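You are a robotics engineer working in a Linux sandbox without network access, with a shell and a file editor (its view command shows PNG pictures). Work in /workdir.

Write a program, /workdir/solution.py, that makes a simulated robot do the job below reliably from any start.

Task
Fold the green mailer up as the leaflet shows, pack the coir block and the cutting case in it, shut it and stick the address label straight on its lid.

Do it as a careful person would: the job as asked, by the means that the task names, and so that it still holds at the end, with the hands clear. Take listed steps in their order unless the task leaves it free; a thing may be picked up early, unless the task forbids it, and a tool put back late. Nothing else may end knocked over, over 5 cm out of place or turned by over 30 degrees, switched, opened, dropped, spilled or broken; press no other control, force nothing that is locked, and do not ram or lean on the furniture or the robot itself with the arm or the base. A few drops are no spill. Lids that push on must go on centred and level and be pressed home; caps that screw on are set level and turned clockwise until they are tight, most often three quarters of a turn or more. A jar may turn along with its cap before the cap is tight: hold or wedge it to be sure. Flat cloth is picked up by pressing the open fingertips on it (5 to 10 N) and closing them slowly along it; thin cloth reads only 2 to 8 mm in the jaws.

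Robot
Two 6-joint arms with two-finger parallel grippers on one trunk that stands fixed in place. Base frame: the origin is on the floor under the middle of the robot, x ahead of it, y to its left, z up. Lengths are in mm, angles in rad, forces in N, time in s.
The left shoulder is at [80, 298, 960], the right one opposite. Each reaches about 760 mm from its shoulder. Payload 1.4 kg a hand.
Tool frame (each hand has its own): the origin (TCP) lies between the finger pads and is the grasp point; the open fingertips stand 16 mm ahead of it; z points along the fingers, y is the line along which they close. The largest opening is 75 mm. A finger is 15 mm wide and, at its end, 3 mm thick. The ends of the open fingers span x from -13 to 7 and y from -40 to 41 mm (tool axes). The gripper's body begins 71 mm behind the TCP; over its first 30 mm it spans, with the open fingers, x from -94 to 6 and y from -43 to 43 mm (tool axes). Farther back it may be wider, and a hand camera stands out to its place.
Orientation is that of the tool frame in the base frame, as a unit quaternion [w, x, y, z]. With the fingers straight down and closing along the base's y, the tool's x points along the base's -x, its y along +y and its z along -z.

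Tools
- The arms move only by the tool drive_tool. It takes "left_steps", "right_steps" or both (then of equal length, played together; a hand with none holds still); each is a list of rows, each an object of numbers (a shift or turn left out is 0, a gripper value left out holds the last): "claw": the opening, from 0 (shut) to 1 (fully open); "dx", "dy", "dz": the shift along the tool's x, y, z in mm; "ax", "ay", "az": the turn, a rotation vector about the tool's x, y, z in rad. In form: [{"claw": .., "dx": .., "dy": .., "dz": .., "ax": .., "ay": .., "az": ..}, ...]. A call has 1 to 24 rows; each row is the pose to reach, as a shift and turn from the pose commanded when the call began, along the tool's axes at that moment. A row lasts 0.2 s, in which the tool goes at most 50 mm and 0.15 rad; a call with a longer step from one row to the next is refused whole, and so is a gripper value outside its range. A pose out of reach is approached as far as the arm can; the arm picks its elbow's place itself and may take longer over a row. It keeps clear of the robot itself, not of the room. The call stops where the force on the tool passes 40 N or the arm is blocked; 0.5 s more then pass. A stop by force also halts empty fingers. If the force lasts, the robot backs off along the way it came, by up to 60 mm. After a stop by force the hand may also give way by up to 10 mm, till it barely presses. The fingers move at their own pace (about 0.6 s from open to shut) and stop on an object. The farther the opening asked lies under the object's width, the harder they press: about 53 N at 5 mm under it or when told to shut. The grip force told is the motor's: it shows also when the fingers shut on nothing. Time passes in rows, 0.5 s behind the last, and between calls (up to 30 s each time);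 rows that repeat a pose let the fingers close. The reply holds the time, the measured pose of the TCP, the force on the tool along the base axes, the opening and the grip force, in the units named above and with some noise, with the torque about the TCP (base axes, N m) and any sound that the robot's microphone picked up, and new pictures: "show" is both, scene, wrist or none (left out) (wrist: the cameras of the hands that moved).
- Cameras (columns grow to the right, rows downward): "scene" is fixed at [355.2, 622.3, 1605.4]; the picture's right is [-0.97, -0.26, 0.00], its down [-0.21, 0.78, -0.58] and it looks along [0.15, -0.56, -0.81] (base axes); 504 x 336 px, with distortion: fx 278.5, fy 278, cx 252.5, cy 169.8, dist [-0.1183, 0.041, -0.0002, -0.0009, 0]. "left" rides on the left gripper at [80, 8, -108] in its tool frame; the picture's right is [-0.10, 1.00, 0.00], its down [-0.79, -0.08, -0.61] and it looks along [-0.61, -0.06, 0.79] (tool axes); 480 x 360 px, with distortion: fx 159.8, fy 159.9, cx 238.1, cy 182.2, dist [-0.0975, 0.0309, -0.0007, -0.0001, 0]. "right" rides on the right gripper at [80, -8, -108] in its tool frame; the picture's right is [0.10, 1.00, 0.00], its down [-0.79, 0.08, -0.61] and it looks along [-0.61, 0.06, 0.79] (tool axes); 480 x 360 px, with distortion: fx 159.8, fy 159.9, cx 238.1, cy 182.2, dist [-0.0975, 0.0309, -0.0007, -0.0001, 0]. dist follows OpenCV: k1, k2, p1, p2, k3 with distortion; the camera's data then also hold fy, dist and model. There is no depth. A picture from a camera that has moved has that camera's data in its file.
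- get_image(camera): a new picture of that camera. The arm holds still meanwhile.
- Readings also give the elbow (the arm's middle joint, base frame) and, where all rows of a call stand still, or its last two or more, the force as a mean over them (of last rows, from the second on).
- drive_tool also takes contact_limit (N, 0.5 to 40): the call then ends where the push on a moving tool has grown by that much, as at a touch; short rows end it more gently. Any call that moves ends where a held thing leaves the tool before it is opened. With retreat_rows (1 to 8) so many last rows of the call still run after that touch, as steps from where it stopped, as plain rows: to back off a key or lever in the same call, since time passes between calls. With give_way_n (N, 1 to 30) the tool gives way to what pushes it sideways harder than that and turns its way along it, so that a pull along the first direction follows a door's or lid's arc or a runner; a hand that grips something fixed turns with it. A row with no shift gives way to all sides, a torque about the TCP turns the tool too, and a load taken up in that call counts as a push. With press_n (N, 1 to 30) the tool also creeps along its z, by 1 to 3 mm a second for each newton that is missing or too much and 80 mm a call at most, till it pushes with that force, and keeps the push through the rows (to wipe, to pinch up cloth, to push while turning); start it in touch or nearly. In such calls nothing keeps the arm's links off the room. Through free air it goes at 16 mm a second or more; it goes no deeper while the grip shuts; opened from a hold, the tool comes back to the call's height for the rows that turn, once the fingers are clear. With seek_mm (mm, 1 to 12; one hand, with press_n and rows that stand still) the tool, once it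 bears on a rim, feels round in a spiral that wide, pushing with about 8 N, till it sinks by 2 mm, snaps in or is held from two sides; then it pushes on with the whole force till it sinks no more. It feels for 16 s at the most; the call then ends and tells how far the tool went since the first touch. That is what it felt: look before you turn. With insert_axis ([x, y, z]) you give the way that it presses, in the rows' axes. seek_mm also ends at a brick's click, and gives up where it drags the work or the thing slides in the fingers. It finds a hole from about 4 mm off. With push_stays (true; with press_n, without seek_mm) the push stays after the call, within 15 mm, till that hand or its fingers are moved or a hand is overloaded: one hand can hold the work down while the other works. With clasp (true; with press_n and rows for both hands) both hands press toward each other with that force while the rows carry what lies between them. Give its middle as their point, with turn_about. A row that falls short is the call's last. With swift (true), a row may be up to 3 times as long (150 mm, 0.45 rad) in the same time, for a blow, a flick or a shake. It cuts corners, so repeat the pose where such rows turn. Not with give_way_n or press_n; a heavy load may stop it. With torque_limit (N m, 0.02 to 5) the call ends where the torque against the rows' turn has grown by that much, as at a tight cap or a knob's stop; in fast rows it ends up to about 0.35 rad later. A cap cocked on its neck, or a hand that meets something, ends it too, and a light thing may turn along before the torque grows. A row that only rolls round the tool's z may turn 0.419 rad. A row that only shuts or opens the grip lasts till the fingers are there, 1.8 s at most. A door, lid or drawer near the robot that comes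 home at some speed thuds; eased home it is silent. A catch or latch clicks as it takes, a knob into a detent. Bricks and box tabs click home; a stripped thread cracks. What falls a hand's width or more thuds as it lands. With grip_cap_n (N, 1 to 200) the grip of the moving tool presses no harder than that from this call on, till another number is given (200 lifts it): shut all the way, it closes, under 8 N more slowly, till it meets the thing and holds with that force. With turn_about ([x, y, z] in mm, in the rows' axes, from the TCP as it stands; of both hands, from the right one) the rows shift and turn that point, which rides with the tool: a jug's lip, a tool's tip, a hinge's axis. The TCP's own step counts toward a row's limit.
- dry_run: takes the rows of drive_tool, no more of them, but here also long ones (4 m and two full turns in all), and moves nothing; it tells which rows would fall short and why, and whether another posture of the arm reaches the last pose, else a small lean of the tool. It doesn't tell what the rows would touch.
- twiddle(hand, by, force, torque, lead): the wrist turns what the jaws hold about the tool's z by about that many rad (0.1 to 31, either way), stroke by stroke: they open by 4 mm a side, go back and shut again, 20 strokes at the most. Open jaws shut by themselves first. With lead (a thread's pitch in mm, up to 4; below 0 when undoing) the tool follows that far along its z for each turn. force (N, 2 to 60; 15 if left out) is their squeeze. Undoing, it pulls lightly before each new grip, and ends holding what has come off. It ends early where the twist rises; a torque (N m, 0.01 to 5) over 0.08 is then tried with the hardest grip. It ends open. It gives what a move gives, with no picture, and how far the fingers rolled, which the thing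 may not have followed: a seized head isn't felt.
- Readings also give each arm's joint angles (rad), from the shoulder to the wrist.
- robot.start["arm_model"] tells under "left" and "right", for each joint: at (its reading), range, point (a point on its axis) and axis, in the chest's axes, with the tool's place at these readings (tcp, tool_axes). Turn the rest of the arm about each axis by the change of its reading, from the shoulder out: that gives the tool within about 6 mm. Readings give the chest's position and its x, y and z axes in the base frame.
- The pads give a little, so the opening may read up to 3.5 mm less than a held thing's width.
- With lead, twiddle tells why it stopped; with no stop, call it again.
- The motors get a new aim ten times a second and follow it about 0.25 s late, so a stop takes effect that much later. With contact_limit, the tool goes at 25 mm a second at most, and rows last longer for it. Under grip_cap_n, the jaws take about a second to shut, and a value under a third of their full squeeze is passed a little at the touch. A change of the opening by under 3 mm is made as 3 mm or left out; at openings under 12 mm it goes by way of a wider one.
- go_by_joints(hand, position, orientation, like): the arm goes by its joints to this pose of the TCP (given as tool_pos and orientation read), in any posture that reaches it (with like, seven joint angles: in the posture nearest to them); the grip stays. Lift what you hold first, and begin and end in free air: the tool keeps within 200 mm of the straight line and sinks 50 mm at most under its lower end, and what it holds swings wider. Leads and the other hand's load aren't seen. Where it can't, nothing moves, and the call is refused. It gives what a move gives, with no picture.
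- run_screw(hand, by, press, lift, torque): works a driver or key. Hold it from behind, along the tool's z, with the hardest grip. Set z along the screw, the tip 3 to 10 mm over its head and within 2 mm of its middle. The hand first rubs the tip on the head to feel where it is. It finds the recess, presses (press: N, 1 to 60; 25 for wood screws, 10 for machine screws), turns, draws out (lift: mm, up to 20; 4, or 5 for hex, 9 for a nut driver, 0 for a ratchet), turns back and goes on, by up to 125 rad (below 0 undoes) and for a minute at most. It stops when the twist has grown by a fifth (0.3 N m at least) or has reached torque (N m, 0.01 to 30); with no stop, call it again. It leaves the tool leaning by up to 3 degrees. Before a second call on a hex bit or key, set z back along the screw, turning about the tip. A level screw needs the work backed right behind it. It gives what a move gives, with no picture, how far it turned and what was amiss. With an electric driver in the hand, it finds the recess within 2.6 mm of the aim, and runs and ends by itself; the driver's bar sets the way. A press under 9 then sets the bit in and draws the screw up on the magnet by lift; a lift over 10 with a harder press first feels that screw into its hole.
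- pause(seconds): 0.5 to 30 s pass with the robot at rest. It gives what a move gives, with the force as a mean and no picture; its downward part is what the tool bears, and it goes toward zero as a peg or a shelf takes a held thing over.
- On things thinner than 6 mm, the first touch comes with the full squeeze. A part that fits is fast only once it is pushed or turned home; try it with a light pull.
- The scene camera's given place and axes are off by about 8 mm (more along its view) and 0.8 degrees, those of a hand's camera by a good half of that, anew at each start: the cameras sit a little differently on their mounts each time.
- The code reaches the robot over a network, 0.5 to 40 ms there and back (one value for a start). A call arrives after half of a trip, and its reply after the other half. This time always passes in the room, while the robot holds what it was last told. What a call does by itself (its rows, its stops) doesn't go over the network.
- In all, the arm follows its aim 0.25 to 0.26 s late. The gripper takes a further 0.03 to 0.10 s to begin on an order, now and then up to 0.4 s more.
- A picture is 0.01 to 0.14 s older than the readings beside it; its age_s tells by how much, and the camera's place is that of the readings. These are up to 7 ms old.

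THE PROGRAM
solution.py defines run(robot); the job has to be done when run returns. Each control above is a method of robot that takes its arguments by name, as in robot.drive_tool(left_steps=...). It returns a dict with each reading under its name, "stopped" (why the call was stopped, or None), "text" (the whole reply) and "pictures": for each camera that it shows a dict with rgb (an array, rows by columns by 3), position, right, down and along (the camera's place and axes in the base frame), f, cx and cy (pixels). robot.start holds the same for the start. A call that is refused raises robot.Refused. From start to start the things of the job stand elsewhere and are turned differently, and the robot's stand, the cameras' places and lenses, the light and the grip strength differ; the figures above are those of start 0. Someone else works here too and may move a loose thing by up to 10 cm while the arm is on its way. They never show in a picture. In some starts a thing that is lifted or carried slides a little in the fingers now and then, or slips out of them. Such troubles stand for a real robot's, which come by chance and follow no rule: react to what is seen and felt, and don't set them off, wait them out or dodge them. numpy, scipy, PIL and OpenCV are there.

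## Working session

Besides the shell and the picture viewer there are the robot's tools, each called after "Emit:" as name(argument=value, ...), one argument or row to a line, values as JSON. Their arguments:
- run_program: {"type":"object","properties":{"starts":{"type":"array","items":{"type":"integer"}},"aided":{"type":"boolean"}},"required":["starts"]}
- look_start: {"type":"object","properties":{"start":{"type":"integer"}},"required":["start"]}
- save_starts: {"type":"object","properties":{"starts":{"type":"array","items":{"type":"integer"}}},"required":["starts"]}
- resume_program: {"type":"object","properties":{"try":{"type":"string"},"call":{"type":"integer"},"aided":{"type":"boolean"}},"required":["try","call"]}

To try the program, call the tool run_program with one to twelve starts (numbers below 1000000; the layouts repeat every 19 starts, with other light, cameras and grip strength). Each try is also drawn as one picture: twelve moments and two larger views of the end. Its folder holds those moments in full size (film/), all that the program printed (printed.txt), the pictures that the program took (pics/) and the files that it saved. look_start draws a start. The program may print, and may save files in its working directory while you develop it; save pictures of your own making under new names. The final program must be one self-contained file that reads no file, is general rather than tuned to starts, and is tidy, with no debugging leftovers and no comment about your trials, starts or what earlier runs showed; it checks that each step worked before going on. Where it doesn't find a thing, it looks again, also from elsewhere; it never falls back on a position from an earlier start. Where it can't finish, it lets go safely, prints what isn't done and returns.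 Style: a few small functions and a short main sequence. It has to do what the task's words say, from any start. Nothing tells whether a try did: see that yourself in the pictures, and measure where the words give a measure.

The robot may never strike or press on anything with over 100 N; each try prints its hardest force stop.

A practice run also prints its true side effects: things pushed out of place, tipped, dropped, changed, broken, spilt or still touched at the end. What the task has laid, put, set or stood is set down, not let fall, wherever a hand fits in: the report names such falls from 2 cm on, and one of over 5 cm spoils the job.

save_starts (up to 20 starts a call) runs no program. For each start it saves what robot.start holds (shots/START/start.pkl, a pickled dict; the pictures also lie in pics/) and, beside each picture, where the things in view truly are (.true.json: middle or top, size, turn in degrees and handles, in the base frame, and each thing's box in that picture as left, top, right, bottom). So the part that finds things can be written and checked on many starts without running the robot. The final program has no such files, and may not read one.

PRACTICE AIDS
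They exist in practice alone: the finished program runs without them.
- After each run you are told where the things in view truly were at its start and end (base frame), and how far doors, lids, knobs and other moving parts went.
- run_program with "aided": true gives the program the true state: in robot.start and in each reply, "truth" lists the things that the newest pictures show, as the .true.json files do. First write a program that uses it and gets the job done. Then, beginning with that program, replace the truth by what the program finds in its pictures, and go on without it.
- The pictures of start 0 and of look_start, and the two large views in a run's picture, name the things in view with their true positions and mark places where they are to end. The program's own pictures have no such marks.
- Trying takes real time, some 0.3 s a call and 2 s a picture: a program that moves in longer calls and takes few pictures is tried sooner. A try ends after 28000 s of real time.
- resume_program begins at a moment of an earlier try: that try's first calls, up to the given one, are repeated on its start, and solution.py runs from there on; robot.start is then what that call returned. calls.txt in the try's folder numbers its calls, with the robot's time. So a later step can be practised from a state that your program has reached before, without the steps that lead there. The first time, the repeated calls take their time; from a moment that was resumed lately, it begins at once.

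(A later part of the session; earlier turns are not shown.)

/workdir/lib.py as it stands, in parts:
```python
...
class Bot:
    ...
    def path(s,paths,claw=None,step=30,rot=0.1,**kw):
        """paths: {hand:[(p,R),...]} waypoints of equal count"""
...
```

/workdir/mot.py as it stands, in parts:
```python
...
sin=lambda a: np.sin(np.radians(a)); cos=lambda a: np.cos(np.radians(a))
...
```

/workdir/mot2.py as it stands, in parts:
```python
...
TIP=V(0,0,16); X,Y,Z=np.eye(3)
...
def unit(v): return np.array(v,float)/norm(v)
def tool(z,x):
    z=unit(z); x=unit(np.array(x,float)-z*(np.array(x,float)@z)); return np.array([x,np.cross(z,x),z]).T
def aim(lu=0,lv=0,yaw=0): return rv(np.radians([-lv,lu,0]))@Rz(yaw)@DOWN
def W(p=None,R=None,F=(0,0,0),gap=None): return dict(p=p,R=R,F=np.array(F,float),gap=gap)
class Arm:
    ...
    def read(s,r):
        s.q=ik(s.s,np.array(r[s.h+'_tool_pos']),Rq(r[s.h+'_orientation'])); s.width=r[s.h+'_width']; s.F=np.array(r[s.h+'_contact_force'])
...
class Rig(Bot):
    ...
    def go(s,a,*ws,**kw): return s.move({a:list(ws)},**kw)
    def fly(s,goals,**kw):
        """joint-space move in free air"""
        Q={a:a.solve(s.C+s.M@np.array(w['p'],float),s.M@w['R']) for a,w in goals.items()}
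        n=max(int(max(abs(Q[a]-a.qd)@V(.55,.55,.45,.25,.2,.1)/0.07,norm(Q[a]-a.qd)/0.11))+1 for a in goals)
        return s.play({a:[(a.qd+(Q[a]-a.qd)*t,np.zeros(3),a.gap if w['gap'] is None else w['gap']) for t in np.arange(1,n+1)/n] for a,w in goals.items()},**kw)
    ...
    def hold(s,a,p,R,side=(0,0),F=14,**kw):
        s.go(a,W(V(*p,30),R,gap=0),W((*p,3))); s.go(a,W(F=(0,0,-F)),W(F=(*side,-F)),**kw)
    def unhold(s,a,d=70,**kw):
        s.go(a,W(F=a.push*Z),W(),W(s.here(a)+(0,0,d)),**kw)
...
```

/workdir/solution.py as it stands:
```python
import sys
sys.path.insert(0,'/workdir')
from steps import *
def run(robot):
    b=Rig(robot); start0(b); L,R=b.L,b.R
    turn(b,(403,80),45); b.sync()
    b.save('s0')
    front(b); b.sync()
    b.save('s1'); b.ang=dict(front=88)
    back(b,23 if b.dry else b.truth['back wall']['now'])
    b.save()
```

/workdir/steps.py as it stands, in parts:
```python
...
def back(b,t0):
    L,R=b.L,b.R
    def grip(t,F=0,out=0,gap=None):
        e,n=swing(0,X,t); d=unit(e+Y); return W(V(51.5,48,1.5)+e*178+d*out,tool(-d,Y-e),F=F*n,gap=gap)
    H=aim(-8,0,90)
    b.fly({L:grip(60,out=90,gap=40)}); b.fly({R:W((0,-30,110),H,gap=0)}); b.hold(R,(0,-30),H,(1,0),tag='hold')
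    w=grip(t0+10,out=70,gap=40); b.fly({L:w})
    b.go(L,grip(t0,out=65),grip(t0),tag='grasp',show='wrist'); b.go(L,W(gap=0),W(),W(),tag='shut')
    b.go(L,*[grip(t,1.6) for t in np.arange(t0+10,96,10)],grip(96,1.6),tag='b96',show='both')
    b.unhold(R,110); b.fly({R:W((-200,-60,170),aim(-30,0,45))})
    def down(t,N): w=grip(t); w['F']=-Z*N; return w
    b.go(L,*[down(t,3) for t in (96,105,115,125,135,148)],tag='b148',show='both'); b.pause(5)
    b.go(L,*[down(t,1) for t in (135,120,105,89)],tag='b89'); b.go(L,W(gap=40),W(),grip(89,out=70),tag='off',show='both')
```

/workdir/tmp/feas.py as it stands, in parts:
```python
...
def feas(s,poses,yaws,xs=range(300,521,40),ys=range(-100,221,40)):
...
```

```bash
cd /workdir && cat > tmp/f3.py <<'E'
import sys; sys.path.insert(0,'/workdir/tmp')
from feas import *
Y=V(0,1,0)
for t0 in (23,40):
 for al in (60,80):
  for cam in (1,-1):
    print('t0',t0,'alpha',al,'cam',cam)
    P=[]
    for t in (t0,50,70,90,120,148):
        e=V(cos(t),0,sin(t)); d=cos(al)*e+sin(al)*Y; P.append((V(51.5,48,0)+180*e,tool(-d,cam*(Y*cos(al)-e*sin(al)))))
    feas(1,P,(30,45,60,75),xs=(280,360,440),ys=range(-40,161,50))
E
python3 tmp/f3.py
```

```text
t0 23 alpha 60 cam 1
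               30          |          45          |          60          |          75         
 280    .3  .3   1   5  10 |   .3   2   6   8  10 |    4   4   4   4   2 |    4   2  .2  .3  .3
 360    .1  .3  .3   7  10 |   .3   3   7  11  15 |    4   8   9  11  12 |    6   5   4  .3  .3
 440    .3  .3  .3  .2  .2 |   .3  .2   9  12  16 |    8  11  14  18  20 |   11  12  12   8   1
t0 23 alpha 60 cam -1
               30          |          45          |          60          |          75         
 280    .3  .1  .3  .5  .5 |   .1  .5  .5  .5  .5 |   .5  .5  .5  .5  .3 |   .5  .5  .1  .1  .1
 360    .1  .1  .3  .5  .5 |   .3  .3  .5  .5  .5 |   .5  .5  .5  .5  .5 |   .5  .5  .5  .3  .3
 440    .3  .3  .3  .5  .5 |   .3  .5  .5  .5  .5 |   .5  .5  .5  .5  .5 |   .5  .5  .5  .5  .5
t0 23 alpha 80 cam 1
               30          |          45          |          60          |          75         
 280    .1  .1  .3  .3  .3 |   .1  .3  .3  .3  .3 |   .1  .1  .3  .3  .3 |   .1  .3  .1  .1  .1
 360    .1  .3  .3  .3  .3 |   .3  .3  .3  .3  .3 |   .3  .3  .3  .3  .3 |   .3  .3  .3  .3  .3
 440    .3  .3  .3  .3  .3 |   .3  .3  .3  .3  .3 |   .3  .3  .3  .3  .3 |   .3  .3  .3  .3  .3
t0 23 alpha 80 cam -1
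               30          |          45          |          60          |          75         
 280    .3  .1  .1  .3  .5 |   .1  .1  .3  .3  .5 |   .1  .1  .1  .3  .3 |   .1  .1  .1  .1  .1
 360    .3  .3  .3  .3  .5 |   .1  .3  .3  .5  .5 |   .3  .3  .5  .5  .5 |   .1  .3  .3  .3  .3
 440    .3  .5  .5  .5  .5 |   .3  .5  .5  .5  .5 |   .3  .5  .5  .5  .5 |   .5  .5  .5  .5  .5
t0 40 alpha 60 cam 1
               30          |          45          |          60          |          75         
 280    .1  .2   1   5  10 |    0   2   6   8  10 |    4   4   4   4   3 |    4   2  .2  .2  .3
 360    .1  .3  .3   7  12 |   .2   3   7  12  16 |    4   8   9  11  12 |    6   5   4   3   3
 440    .3  .3  .3   5  15 |   .3   4  11  16  21 |    8  12  16  18  20 |   11  12  12  12  12
t0 40 alpha 60 cam -1
               30          |          45          |          60          |          75         
 280    .2  .1  .3  .5  .5 |   .1  .5  .5  .5  .5 |   .5  .5  .5  .5  .5 |   .5  .5  .1  .1  .1
 360    .1  .1  .3  .5  .5 |   .3  .3  .5  .5  .5 |   .5  .5  .5  .5  .5 |   .5  .5  .5  .3  .3
 440    .3  .3  .3  .5  .5 |   .3  .5  .5  .5  .5 |   .5  .5  .5  .5  .5 |   .5  .5  .5  .5  .5
t0 40 alpha 80 cam 1
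               30          |          45          |          60          |          75         
 280    .1  .1  .3  .3  .3 |   .1  .3  .3  .3  .3 |   .1  .1  .3  .3  .3 |   .1  .3  .1  .1  .1
 360    .1  .3  .3  .3  .3 |   .3  .3  .3  .3  .3 |   .3  .3  .3  .3  .3 |   .3  .3  .3  .3  .3
 440    .3  .3  .3  .3  .3 |   .3  .3  .3  .3  .3 |   .3  .3  .3   2   2 |   .3  .3  .3  .3  .3
t0 40 alpha 80 cam -1
               30          |          45          |          60          |          75         
 280    .3  .1  .1  .3  .5 |   .1  .1  .3  .3  .5 |   .1  .1  .1  .3  .3 |   .1  .1  .1  .1  .3
 360    .3  .3  .3  .3  .5 |   .1  .3  .3  .5  .5 |   .3  .3  .5  .5  .5 |   .1  .3  .3  .3  .3
 440    .3  .5  .5  .5  .5 |   .3  .5  .5  .5  .5 |   .3  .5  .5  .5  .5 |   .5  .5  .5  .5  .5
```

```bash
cd /workdir && python3 - <<'E'
s=open('/workdir/steps.py').read()
s=s.replace("d=unit(e+Y); return W(V(51.5,48,1.5)+e*178+d*out,tool(-d,Y-e)","d=cos(55)*e+sin(55)*Y; return W(V(51.5,50,1.5)+e*180+d*out,tool(-d,Y)")
s=s.replace("H=aim(-8,0,90)","H=aim(-8,-5,90)").replace("(0,-30,110)","(0,-50,110)").replace("b.hold(R,(0,-30)","b.hold(R,(0,-50)").replace("v=55; P","v=62; P")
s=s.replace("b.unhold(R,110); b.fly({R:W((-200,-60,170),aim(-30,0,45))})","b.unhold(R,85); b.go(R,W((-60,-70,110),aim(-20,-5,90))); b.fly({R:W((-190,-120,170),aim(-30,0,45))})")
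open('/workdir/steps.py','w').write(s)
E
sed -i 's/turn(b,(403,80),45); b.sync()/turn(b,(430,100),34); b.sync(); turn(b,(403,80),60); b.sync()/' solution.py; ./dry.py | tail -28
```

```text
         gap   39 | r [-150   62   60] low 65 mar 10(j2) | l [63 42 70] low 134 mar 46(j2)
         gap  128 | l [63 42  3] low 72 mar 58(j2)
hold     gap  128 | l [63 42  3] low 72 mar 58(j2)
under    gap  112 | r [-96  62 -25] low -8 mar 11(j3)
floor    gap   61 | r [-56  62 102] low -1 mar 19(j3)
down     gap   67 | r [-96  62 -25] low -8 mar 18(j3)
         gap  112 | l [63 42 53] low 72 mar 58(j2)
         gap   92 | l [30 42  3] low 72 mar 57(j2)
hold     gap   92 | l [30 42  3] low 72 mar 57(j2)
f45      gap   74 | r [-86  62  30] low -5 mar 18(j3)
f105     gap   34 | r [-44  62  46] low 49 mar 26(j5)
f152     gap   25 | r [-14  62  26] low 42 mar 26(j5)
off      gap   26 | r [-90  62 110] low 47 mar 26(j2)
         gap   60 | l [ 30  42 113] low 72 mar 52(j3)
         gap   76 | l [167 124 202] low 178 mar 29(j4)
         gap  104 | r [  0 -50 110] low 127 mar 11(j5)
         gap  111 | r [  0 -50   3] low 72 mar 11(j5) near 10 plate/front
hold     gap  129 | r [  0 -50   3] low 72 mar 11(j5) near 10 plate/front
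         gap  134 | l [236 107 121] low 97 mar 14(j4)
grasp    gap  116 | l [217  50  72] low 48 mar 8(j4)
shut     gap  116 | l [217  50  72] low 48 mar 8(j4)
b96      gap   37 | l [ 33  50 181] low 61 mar 11(j4)
         gap    6 | r [  0 -50  88] low 72 mar 11(j5) near 10 plate/front
         gap   22 | r [-60 -70 110] low 161 mar 6(j5)
         gap   59 | r [-190 -120  170] low 174 mar 9(j5)
b148     gap   56 | l [-101   50   97] low 72 mar 22(j4)
b89      gap   55 | l [ 55  50 181] low 83 mar 25(j4)
off      gap  156 | l [ 55 107 222] low 163 mar 26(j2)
```

```bash
cd /workdir && sed -i 's/b.unhold(R,85); b.go(R,W((-60,-70,110),aim(-20,-5,90)))/b.unhold(R,20); b.go(R,W((-5,-80,70)),W((-60,-90,110),aim(-20,-5,80)))/' steps.py && ./dry.py | tail -7
```

```text
b96      gap   37 | l [ 33  50 181] low 61 mar 11(j4)
         gap   29 | r [  0 -50  23] low 72 mar 11(j5) near 10 plate/front
         gap   24 | r [-60 -90 110] low 108 mar 8(j5)
         gap   42 | r [-190 -120  170] low 175 mar 16(j5)
b148     gap   56 | l [-101   50   97] low 72 mar 22(j4)
b89      gap   55 | l [ 55  50 181] low 83 mar 25(j4)
off      gap  156 | l [ 55 107 222] low 163 mar 26(j2)
```

Emit:
run_program(
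  starts=[0],
  aided=true,
)

```text
start 0: the program crashed; ended at 78 s after 37 calls; force stops 0; side effects: swap box front is still touched; picture: runs/024_start0/film.png
truly, at the start (base frame, mm): green mailer middle [463.0, 121.0, 736.0], turned -82.0 degrees; coir block middle [461.0, 426.0, 743.0], turned -86.0 degrees; green mailer inside top [467.0, 121.0, 738.0], turned -82.0 degrees; cutting case middle [566.0, 416.0, 743.0], turned 76.0 degrees; address label middle [530.0, -239.0, 810.0], turned -115.0 degrees; green mailer right front ear middle [399.0, -3.0, 736.0], turned to -0.0 degrees (shut 90.0, open 0.0); green mailer front wall middle [383.0, 110.0, 736.0], turned to 0.0 degrees (shut 90.0, open 0.0); green mailer right outer wall middle [480.0, -3.0, 736.0], turned to -0.0 degrees (shut 90.0, open 0.0); green mailer left front ear middle [369.0, 224.0, 736.0], turned to -0.0 degrees (shut 90.0, open 0.0); green mailer right wall top middle [484.0, -36.0, 736.0], turned to -0.0 degrees (shut 90.0, open 0.0); green mailer right inner wall middle [488.0, -68.0, 736.0], turned to -0.0 degrees (shut 90.0, open 0.0); green mailer left wall top middle [442.0, 278.0, 736.0], turned to -0.0 degrees (shut 90.0, open 0.0); green mailer left inner wall middle [438.0, 310.0, 736.0], turned to -0.0 degrees (shut 90.0, open 0.0); green mailer left outer wall middle [446.0, 245.0, 736.0], turned to -0.0 degrees (shut 90.0, open 0.0); green mailer right back ear middle [557.0, 18.0, 736.0], turned to 0.0 degrees (shut 90.0, open 0.0); green mailer left back ear middle [527.0, 245.0, 736.0], turned to 0.0 degrees (shut 90.0, open 0.0)
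truly, at the end (base frame, mm): green mailer middle [414.0, 91.0, 737.0], turned -47.0 degrees; coir block middle [461.0, 426.0, 743.0], turned -86.0 degrees; green mailer inside top [417.0, 94.0, 738.0], turned -47.0 degrees; cutting case middle [566.0, 416.0, 743.0], turned 76.0 degrees; address label middle [530.0, -239.0, 810.0], turned -115.0 degrees; green mailer right front ear middle [434.0, -47.0, 737.0], turned to 0.0 degrees (shut 90.0, open 0.0); green mailer right outer wall middle [500.0, -1.0, 737.0], turned to 0.0 degrees (shut 90.0, open 0.0); green mailer front wall middle [355.0, 37.0, 736.0], turned to 0.0 degrees (shut 90.0, open 0.0); green mailer right wall top middle [522.0, -25.0, 737.0], turned to -0.0 degrees (shut 90.0, open 0.0); green mailer right inner wall middle [544.0, -48.0, 737.0], turned to -0.0 degrees (shut 90.0, open 0.0); green mailer right back ear middle [551.0, 61.0, 737.0], turned to 0.0 degrees (shut 90.0, open 0.0); green mailer back wall middle [474.0, 147.0, 737.0], turned to 0.0 degrees (shut 90.0, open 0.0); green mailer left front ear middle [278.0, 122.0, 737.0], turned to 0.0 degrees (shut 90.0, open 0.0); green mailer left lid wing middle [460.0, 278.0, 737.0], turned to 0.0 degrees (shut 90.0, open 0.0); green mailer left outer wall middle [329.0, 184.0, 737.0], turned to 0.1 degrees (shut 90.0, open 0.0); green mailer left back ear middle [395.0, 230.0, 737.0], turned to 0.0 degrees (shut 90.0, open 0.0)
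truly, parts that move: green mailer right front ear turns from 90 (shut) to 0 (open) degrees: -0 at the start, -0 to -0 on the way, 0 at the end; green mailer front wall turns from 90 (shut) to 0 (open) degrees: 0 at the start, 0 to 0 on the way, 0 at the end; green mailer right outer wall turns from 90 (shut) to 0 (open) degrees: -0 at the start, -0 to -0 on the way, 0 at the end; green mailer left front ear turns from 90 (shut) to 0 (open) degrees: -0 at the start, -0 to -0 on the way, 0 at the end; green mailer right wall top turns from 90 (shut) to 0 (open) degrees: -0 at the start, -0 to -0 on the way, -0 at the end; green mailer right inner wall turns from 90 (shut) to 0 (open) degrees: -0 at the start, -0 to -0 on the way, -0 at the end; green mailer left wall top turns from 90 (shut) to 0 (open) degrees: -0 at the start, -0 to -0 on the way, -0 at the end; green mailer left inner wall turns from 90 (shut) to 0 (open) degrees: -0 at the start, -0 to -0 on the way, -0 at the end
Traceback (most recent call last):
  File "solution.py", line 10, in run
    back(b,23 if b.dry else b.truth['back wall']['now'])
    ~~~~^^^^^^^^^^^^^^^^^^^^^^^^^^^^^^^^^^^^^^^^^^^^^^^^
  File "/workdir/steps.py", line 43, in back
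    w=grip(t0+10,out=70,gap=40); b.fly({L:w})
                                 ~~~~~^^^^^^^
  File "/workdir/mot2.py", line 100, in fly
    Q={a:a.solve(s.C+s.M@np.array(w['p'],float),s.M@w['R']) for a,w in goals.items()}
         ~~~~~~~^^^^^^^^^^^^^^^^^^^^^^^^^^^^^^^^^^^^^^^^^^^
  File "/workdir/mot2.py", line 25, in solve
    if margin(q).min()<0 and not Rig.dry: raise RuntimeError(f'{s.h} cannot reach {p} {q*57.3}')
                                          ^^^^^^^^^^^^^^^^^^^^^^^^^^^^^^^^^^^^^^^^^^^^^^^^^^^^^^
RuntimeError: left cannot reach [537.5 352.7 774.7] [ 27.2 125.5 -46.  171.6  73.8  77.6]
```

```bash
cd /workdir && ./ll
```

```text
/workdir/runs/024_start0
2 press l [19 83 3] d [0 1 -1] f [-0. -0.3 -9.8] w 0
2 press r [-19 -83 3] d [-2 -1 0] f [0.4 0.3 -10.6] w 0
3 turn l [-52 62 3] d [5 6 1] f [-4. -2.3 -9.9] w 0
3 turn r [-14 -104 3] d [-4 -2 0] f [2.1 -2.7 -11.1] w 0
5 pic scene | box [441 109 736] 23.0 tilt 0
sync [440.9 108.8 735. ] 23.0
7 press l [27 81 3] d [-2 2 -1] f [0.4 -0.6 -10.6] w 0
7 press r [-27 -81 3] d [-3 -2 0] f [0.2 0.4 -10.7] w 0
8 turn l [-65 52 3] d [8 6 1] f [-4.6 -2.9 -9.6] w 0
8 turn r [-11 -109 3] d [-7 -2 0] f [4.2 -1.7 -12.1] w 0
10 pic scene | box [414 92 737] 43.0 tilt 0
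sync [414.2 91.8 735. ] 43.0
SAVED s0 10
11 r [-150 62 60] d [25 -19 -11] f [-18.7 4.3 29.6] w 0 right hand out of reach, approached as far as the arm can: row 16 (row 16: the arm would meet the robot's body; short by 4.0 mm and 0.035 rad)
11 l [63 42 70] d [-5 5 3] f [-0.6 1.7 -0.4] w 0 right hand out of reach, approached as far as the arm can: row 16 (row 16: the arm would meet the robot's body; short by 4.0 mm and 0.035 rad)
13 hold l [63 42 3] d [-7 5 -2] f [-1.5 2.2 -11.9] w 0
14 under r [-96 62 -25] d [-23 -15 46] f [70.9 -14.2 -53. ] w 0 right hand out of reach, approached as far as the arm can: row 2 (row 2: the arm would meet the robot's body; short by 15.0 mm and 0.0 rad)
 | box [414 92 737] 43.0 tilt 0
15 floor r [-56 62 102] d [-2 -52 60] f [42.4 -9.5 -20.7] w 0
 | box [414 92 737] 43.0 tilt 0
17 down r [-96 62 -25] d [-23 -12 48] f [71.9 -14.1 -53.1] w 0
 | box [414 92 737] 43.0 tilt 0
20 hold l [30 42 3] d [-9 3 -1] f [-3. 2.3 -11.9] w 0
21 f45 r [-86 62 30] d [24 -37 99] f [50.8 -9.6 -18.4] w 0
 | box [414 91 736] 43.0 tilt 0
22 f105 r [-44 62 46] d [-1 -39 58] f [48. -9.6 -26.6] w 0
 | box [414 91 736] 43.0 tilt 0
23 f152 r [-14 62 26] d [-39 -32 14] f [44.5 -10.2 -37.4] w 0
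24 reach r [-14 62 26] d [-45 -29 4] f [44.2 -10. -40.3] w 0
25 reach r [-14 62 26] d [-51 -26 -4] f [44. -9.7 -43.3] w 0
26 reach r [-14 62 26] d [-61 -24 -16] f [42.5 -9.6 -45.8] w 0
27 reach r [-14 62 26] d [-65 -22 -20] f [43.1 -9.4 -49.5] w 0
29 pic right | box [414 91 736] 43.0 tilt 0
30 off r [-90 62 110] d [-21 -43 41] f [53.2 -11.6 -33.2] w 0
 | box [414 91 736] 43.0 tilt 0
32 pic scene | box [414 91 737] 43.0 tilt 0
sync [414.3 91.2 735. ] 43.0
SAVED s1 32
37 hold r [0 -50 3] d [-62 -21 -1] f [0.2 -5.8 -19.7] w 0
```

```bash
cd /workdir
cat > solution.py <<'E'
import sys,re
sys.path.insert(0,'/workdir')
from steps import *
def run(robot):
    b=Rig(robot); R=b.R; b.C=V(0,0,0)
    b.fly({b.L:W((350,450,950),aim(0,0,0))})
    p0,R0=fk(-1,R.qc)[:2]
    def rows(ws): return [dict(zip(('dx','dy','dz','ax','ay','az'),map(float,np.r_[R0.T@(p-T@TIP-p0),lg(R0.T@T)]))) for p,T in ws]
    n=0
    for name,T in (('cam-x',aim(0,0,0)),('cam-y',aim(0,0,90)),('lean-y cam-x',aim(0,-50,0)),('lean-y cam-y',aim(0,-30,90)),('lean-x cam-x',aim(-40,0,0)),('lean-x cam-y',aim(-40,0,90))):
        for y in (0,-120):
            o=[]
            for z in (700,735,770,810,850):
                xs=list(range(380,40,-15))
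                r=robot.dry_run(right_steps=rows([(V(x,y,z),T) for x in xs]))
                if n<2: b.p(r['text'][:700]); n+=1
                m=re.search(r'row[s]? (\d+)',r['text']); o.append((xs[int(m.group(1))-1],'B' if 'body' in r['text'] else '-') if m else None)
            b.p(name,y,o)
E
```

```text
(no output)
```

Emit:
run_program(
  starts=[0],
  aided=true,
)

```text
start 0: the program ran to its end; ended at 3 s after 61 calls; force stops 0; side effects: none; picture: runs/025_start0/film.png
truly, at the start (base frame, mm): green mailer middle [463.0, 121.0, 736.0], turned -82.0 degrees; coir block middle [461.0, 426.0, 743.0], turned -86.0 degrees; green mailer inside top [467.0, 121.0, 738.0], turned -82.0 degrees; cutting case middle [566.0, 416.0, 743.0], turned 76.0 degrees; address label middle [530.0, -239.0, 810.0], turned -115.0 degrees; green mailer right front ear middle [399.0, -3.0, 736.0], turned to -0.0 degrees (shut 90.0, open 0.0); green mailer front wall middle [383.0, 110.0, 736.0], turned to 0.0 degrees (shut 90.0, open 0.0); green mailer right outer wall middle [480.0, -3.0, 736.0], turned to -0.0 degrees (shut 90.0, open 0.0); green mailer left front ear middle [369.0, 224.0, 736.0], turned to -0.0 degrees (shut 90.0, open 0.0); green mailer right wall top middle [484.0, -36.0, 736.0], turned to -0.0 degrees (shut 90.0, open 0.0); green mailer right inner wall middle [488.0, -68.0, 736.0], turned to -0.0 degrees (shut 90.0, open 0.0); green mailer left wall top middle [442.0, 278.0, 736.0], turned to -0.0 degrees (shut 90.0, open 0.0); green mailer left inner wall middle [438.0, 310.0, 736.0], turned to -0.0 degrees (shut 90.0, open 0.0); green mailer left outer wall middle [446.0, 245.0, 736.0], turned to -0.0 degrees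 (shut 90.0, open 0.0); green mailer right back ear middle [557.0, 18.0, 736.0], turned to 0.0 degrees (shut 90.0, open 0.0); green mailer left back ear middle [527.0, 245.0, 736.0], turned to 0.0 degrees (shut 90.0, open 0.0)
truly, at the end (base frame, mm): green mailer middle [463.0, 121.0, 736.0], turned -82.0 degrees; coir block middle [461.0, 426.0, 743.0], turned -86.0 degrees; green mailer inside top [467.0, 121.0, 738.0], turned -82.0 degrees; cutting case middle [566.0, 416.0, 743.0], turned 76.0 degrees; address label middle [530.0, -239.0, 810.0], turned -115.0 degrees; green mailer right front ear middle [399.0, -3.0, 736.0], turned to -0.0 degrees (shut 90.0, open 0.0); green mailer front wall middle [383.0, 110.0, 736.0], turned to 0.0 degrees (shut 90.0, open 0.0); green mailer left inner wall middle [438.0, 310.0, 736.0], turned to -0.0 degrees (shut 90.0, open 0.0); green mailer right outer wall middle [480.0, -3.0, 736.0], turned to -0.0 degrees (shut 90.0, open 0.0); green mailer right wall top middle [484.0, -36.0, 736.0], turned to -0.0 degrees (shut 90.0, open 0.0); green mailer left wall top middle [442.0, 278.0, 736.0], turned to -0.0 degrees (shut 90.0, open 0.0); green mailer right inner wall middle [488.0, -68.0, 736.0], turned to -0.0 degrees (shut 90.0, open 0.0); green mailer left outer wall middle [446.0, 245.0, 736.0], turned to -0.0 degrees (shut 90.0, open 0.0); green mailer left front ear middle [369.0, 224.0, 736.0], turned to -0.0 degrees (shut 90.0, open 0.0); green mailer left back ear middle [527.0, 245.0, 736.0], turned to 0.0 degrees (shut 90.0, open 0.0); green mailer right back ear middle [557.0, 18.0, 736.0], turned to 0.0 degrees (shut 90.0, open 0.0)
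truly, parts that move: green mailer right front ear turns from 90 (shut) to 0 (open) degrees: -0 at the start, -0 to -0 on the way, -0 at the end; green mailer front wall turns from 90 (shut) to 0 (open) degrees: 0 at the start, 0 to 0 on the way, 0 at the end; green mailer right outer wall turns from 90 (shut) to 0 (open) degrees: -0 at the start, -0 to -0 on the way, -0 at the end; green mailer left front ear turns from 90 (shut) to 0 (open) degrees: -0 at the start, -0 to -0 on the way, -0 at the end; green mailer right wall top turns from 90 (shut) to 0 (open) degrees: -0 at the start, -0 to -0 on the way, -0 at the end; green mailer right inner wall turns from 90 (shut) to 0 (open) degrees: -0 at the start, -0 to -0 on the way, -0 at the end; green mailer left wall top turns from 90 (shut) to 0 (open) degrees: -0 at the start, -0 to -0 on the way, -0 at the end; green mailer left inner wall turns from 90 (shut) to 0 (open) degrees: -0 at the start, -0 to -0 on the way, -0 at the end
```

```bash
cd /workdir && cat runs/025_start0/log.txt
```

```text
right hand would fall short: row 9, 10, 11, 12, 13, 14, 15, 16, 17, 18, 19, 20, 21, 22, 23 (row 9: the arm would meet the robot's body; short by 7.0 mm and 0.0 rad; no clear posture reaches the last pose from here)
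right hand would fall short: row 10, 11, 12, 13, 14, 15, 16, 17, 18, 19, 20, 21, 22, 23 (row 10: the arm would meet the robot's body; short by 9.0 mm and 0.0 rad; no clear posture reaches the last pose from here)
cam-x 0 [(260, 'B'), (245, 'B'), (155, 'B'), (155, 'B'), (155, 'B')]
cam-x -120 [(260, 'B'), (245, 'B'), (155, 'B'), (155, 'B'), (155, 'B')]
cam-y 0 [(200, 'B'), (215, 'B'), (215, 'B'), (200, 'B'), (200, 'B')]
cam-y -120 [(200, 'B'), (215, 'B'), (215, 'B'), (200, 'B'), (200, 'B')]
lean-y cam-x 0 [(245, 'B'), (260, 'B'), (260, 'B'), (155, 'B'), (155, 'B')]
lean-y cam-x -120 [(245, 'B'), (260, 'B'), (260, 'B'), (185, 'B'), (155, 'B')]
lean-y cam-y 0 [(215, 'B'), (215, 'B'), (215, 'B'), (215, 'B'), (200, 'B')]
lean-y cam-y -120 [(215, 'B'), (215, 'B'), (215, 'B'), (215, 'B'), (200, 'B')]
lean-x cam-x 0 [(260, 'B'), (320, 'B'), (320, 'B'), (320, 'B'), (170, 'B')]
lean-x cam-x -120 [(260, 'B'), (320, 'B'), (320, 'B'), (320, 'B'), (170, 'B')]
lean-x cam-y 0 [(305, 'B'), (290, 'B'), (260, 'B'), (260, 'B'), (230, 'B')]
lean-x cam-y -120 [(305, 'B'), (290, 'B'), (260, 'B'), (260, 'B'), (230, 'B')]
```

```bash
cd /workdir; ls
```

```text
__pycache__
box.py
dry.py
kin2.py
lib.py
ll
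mot.py
mot2.py
pics
runs
sheet.py
shots
solution.py
start0
steps.py
tmp
vis.py
```

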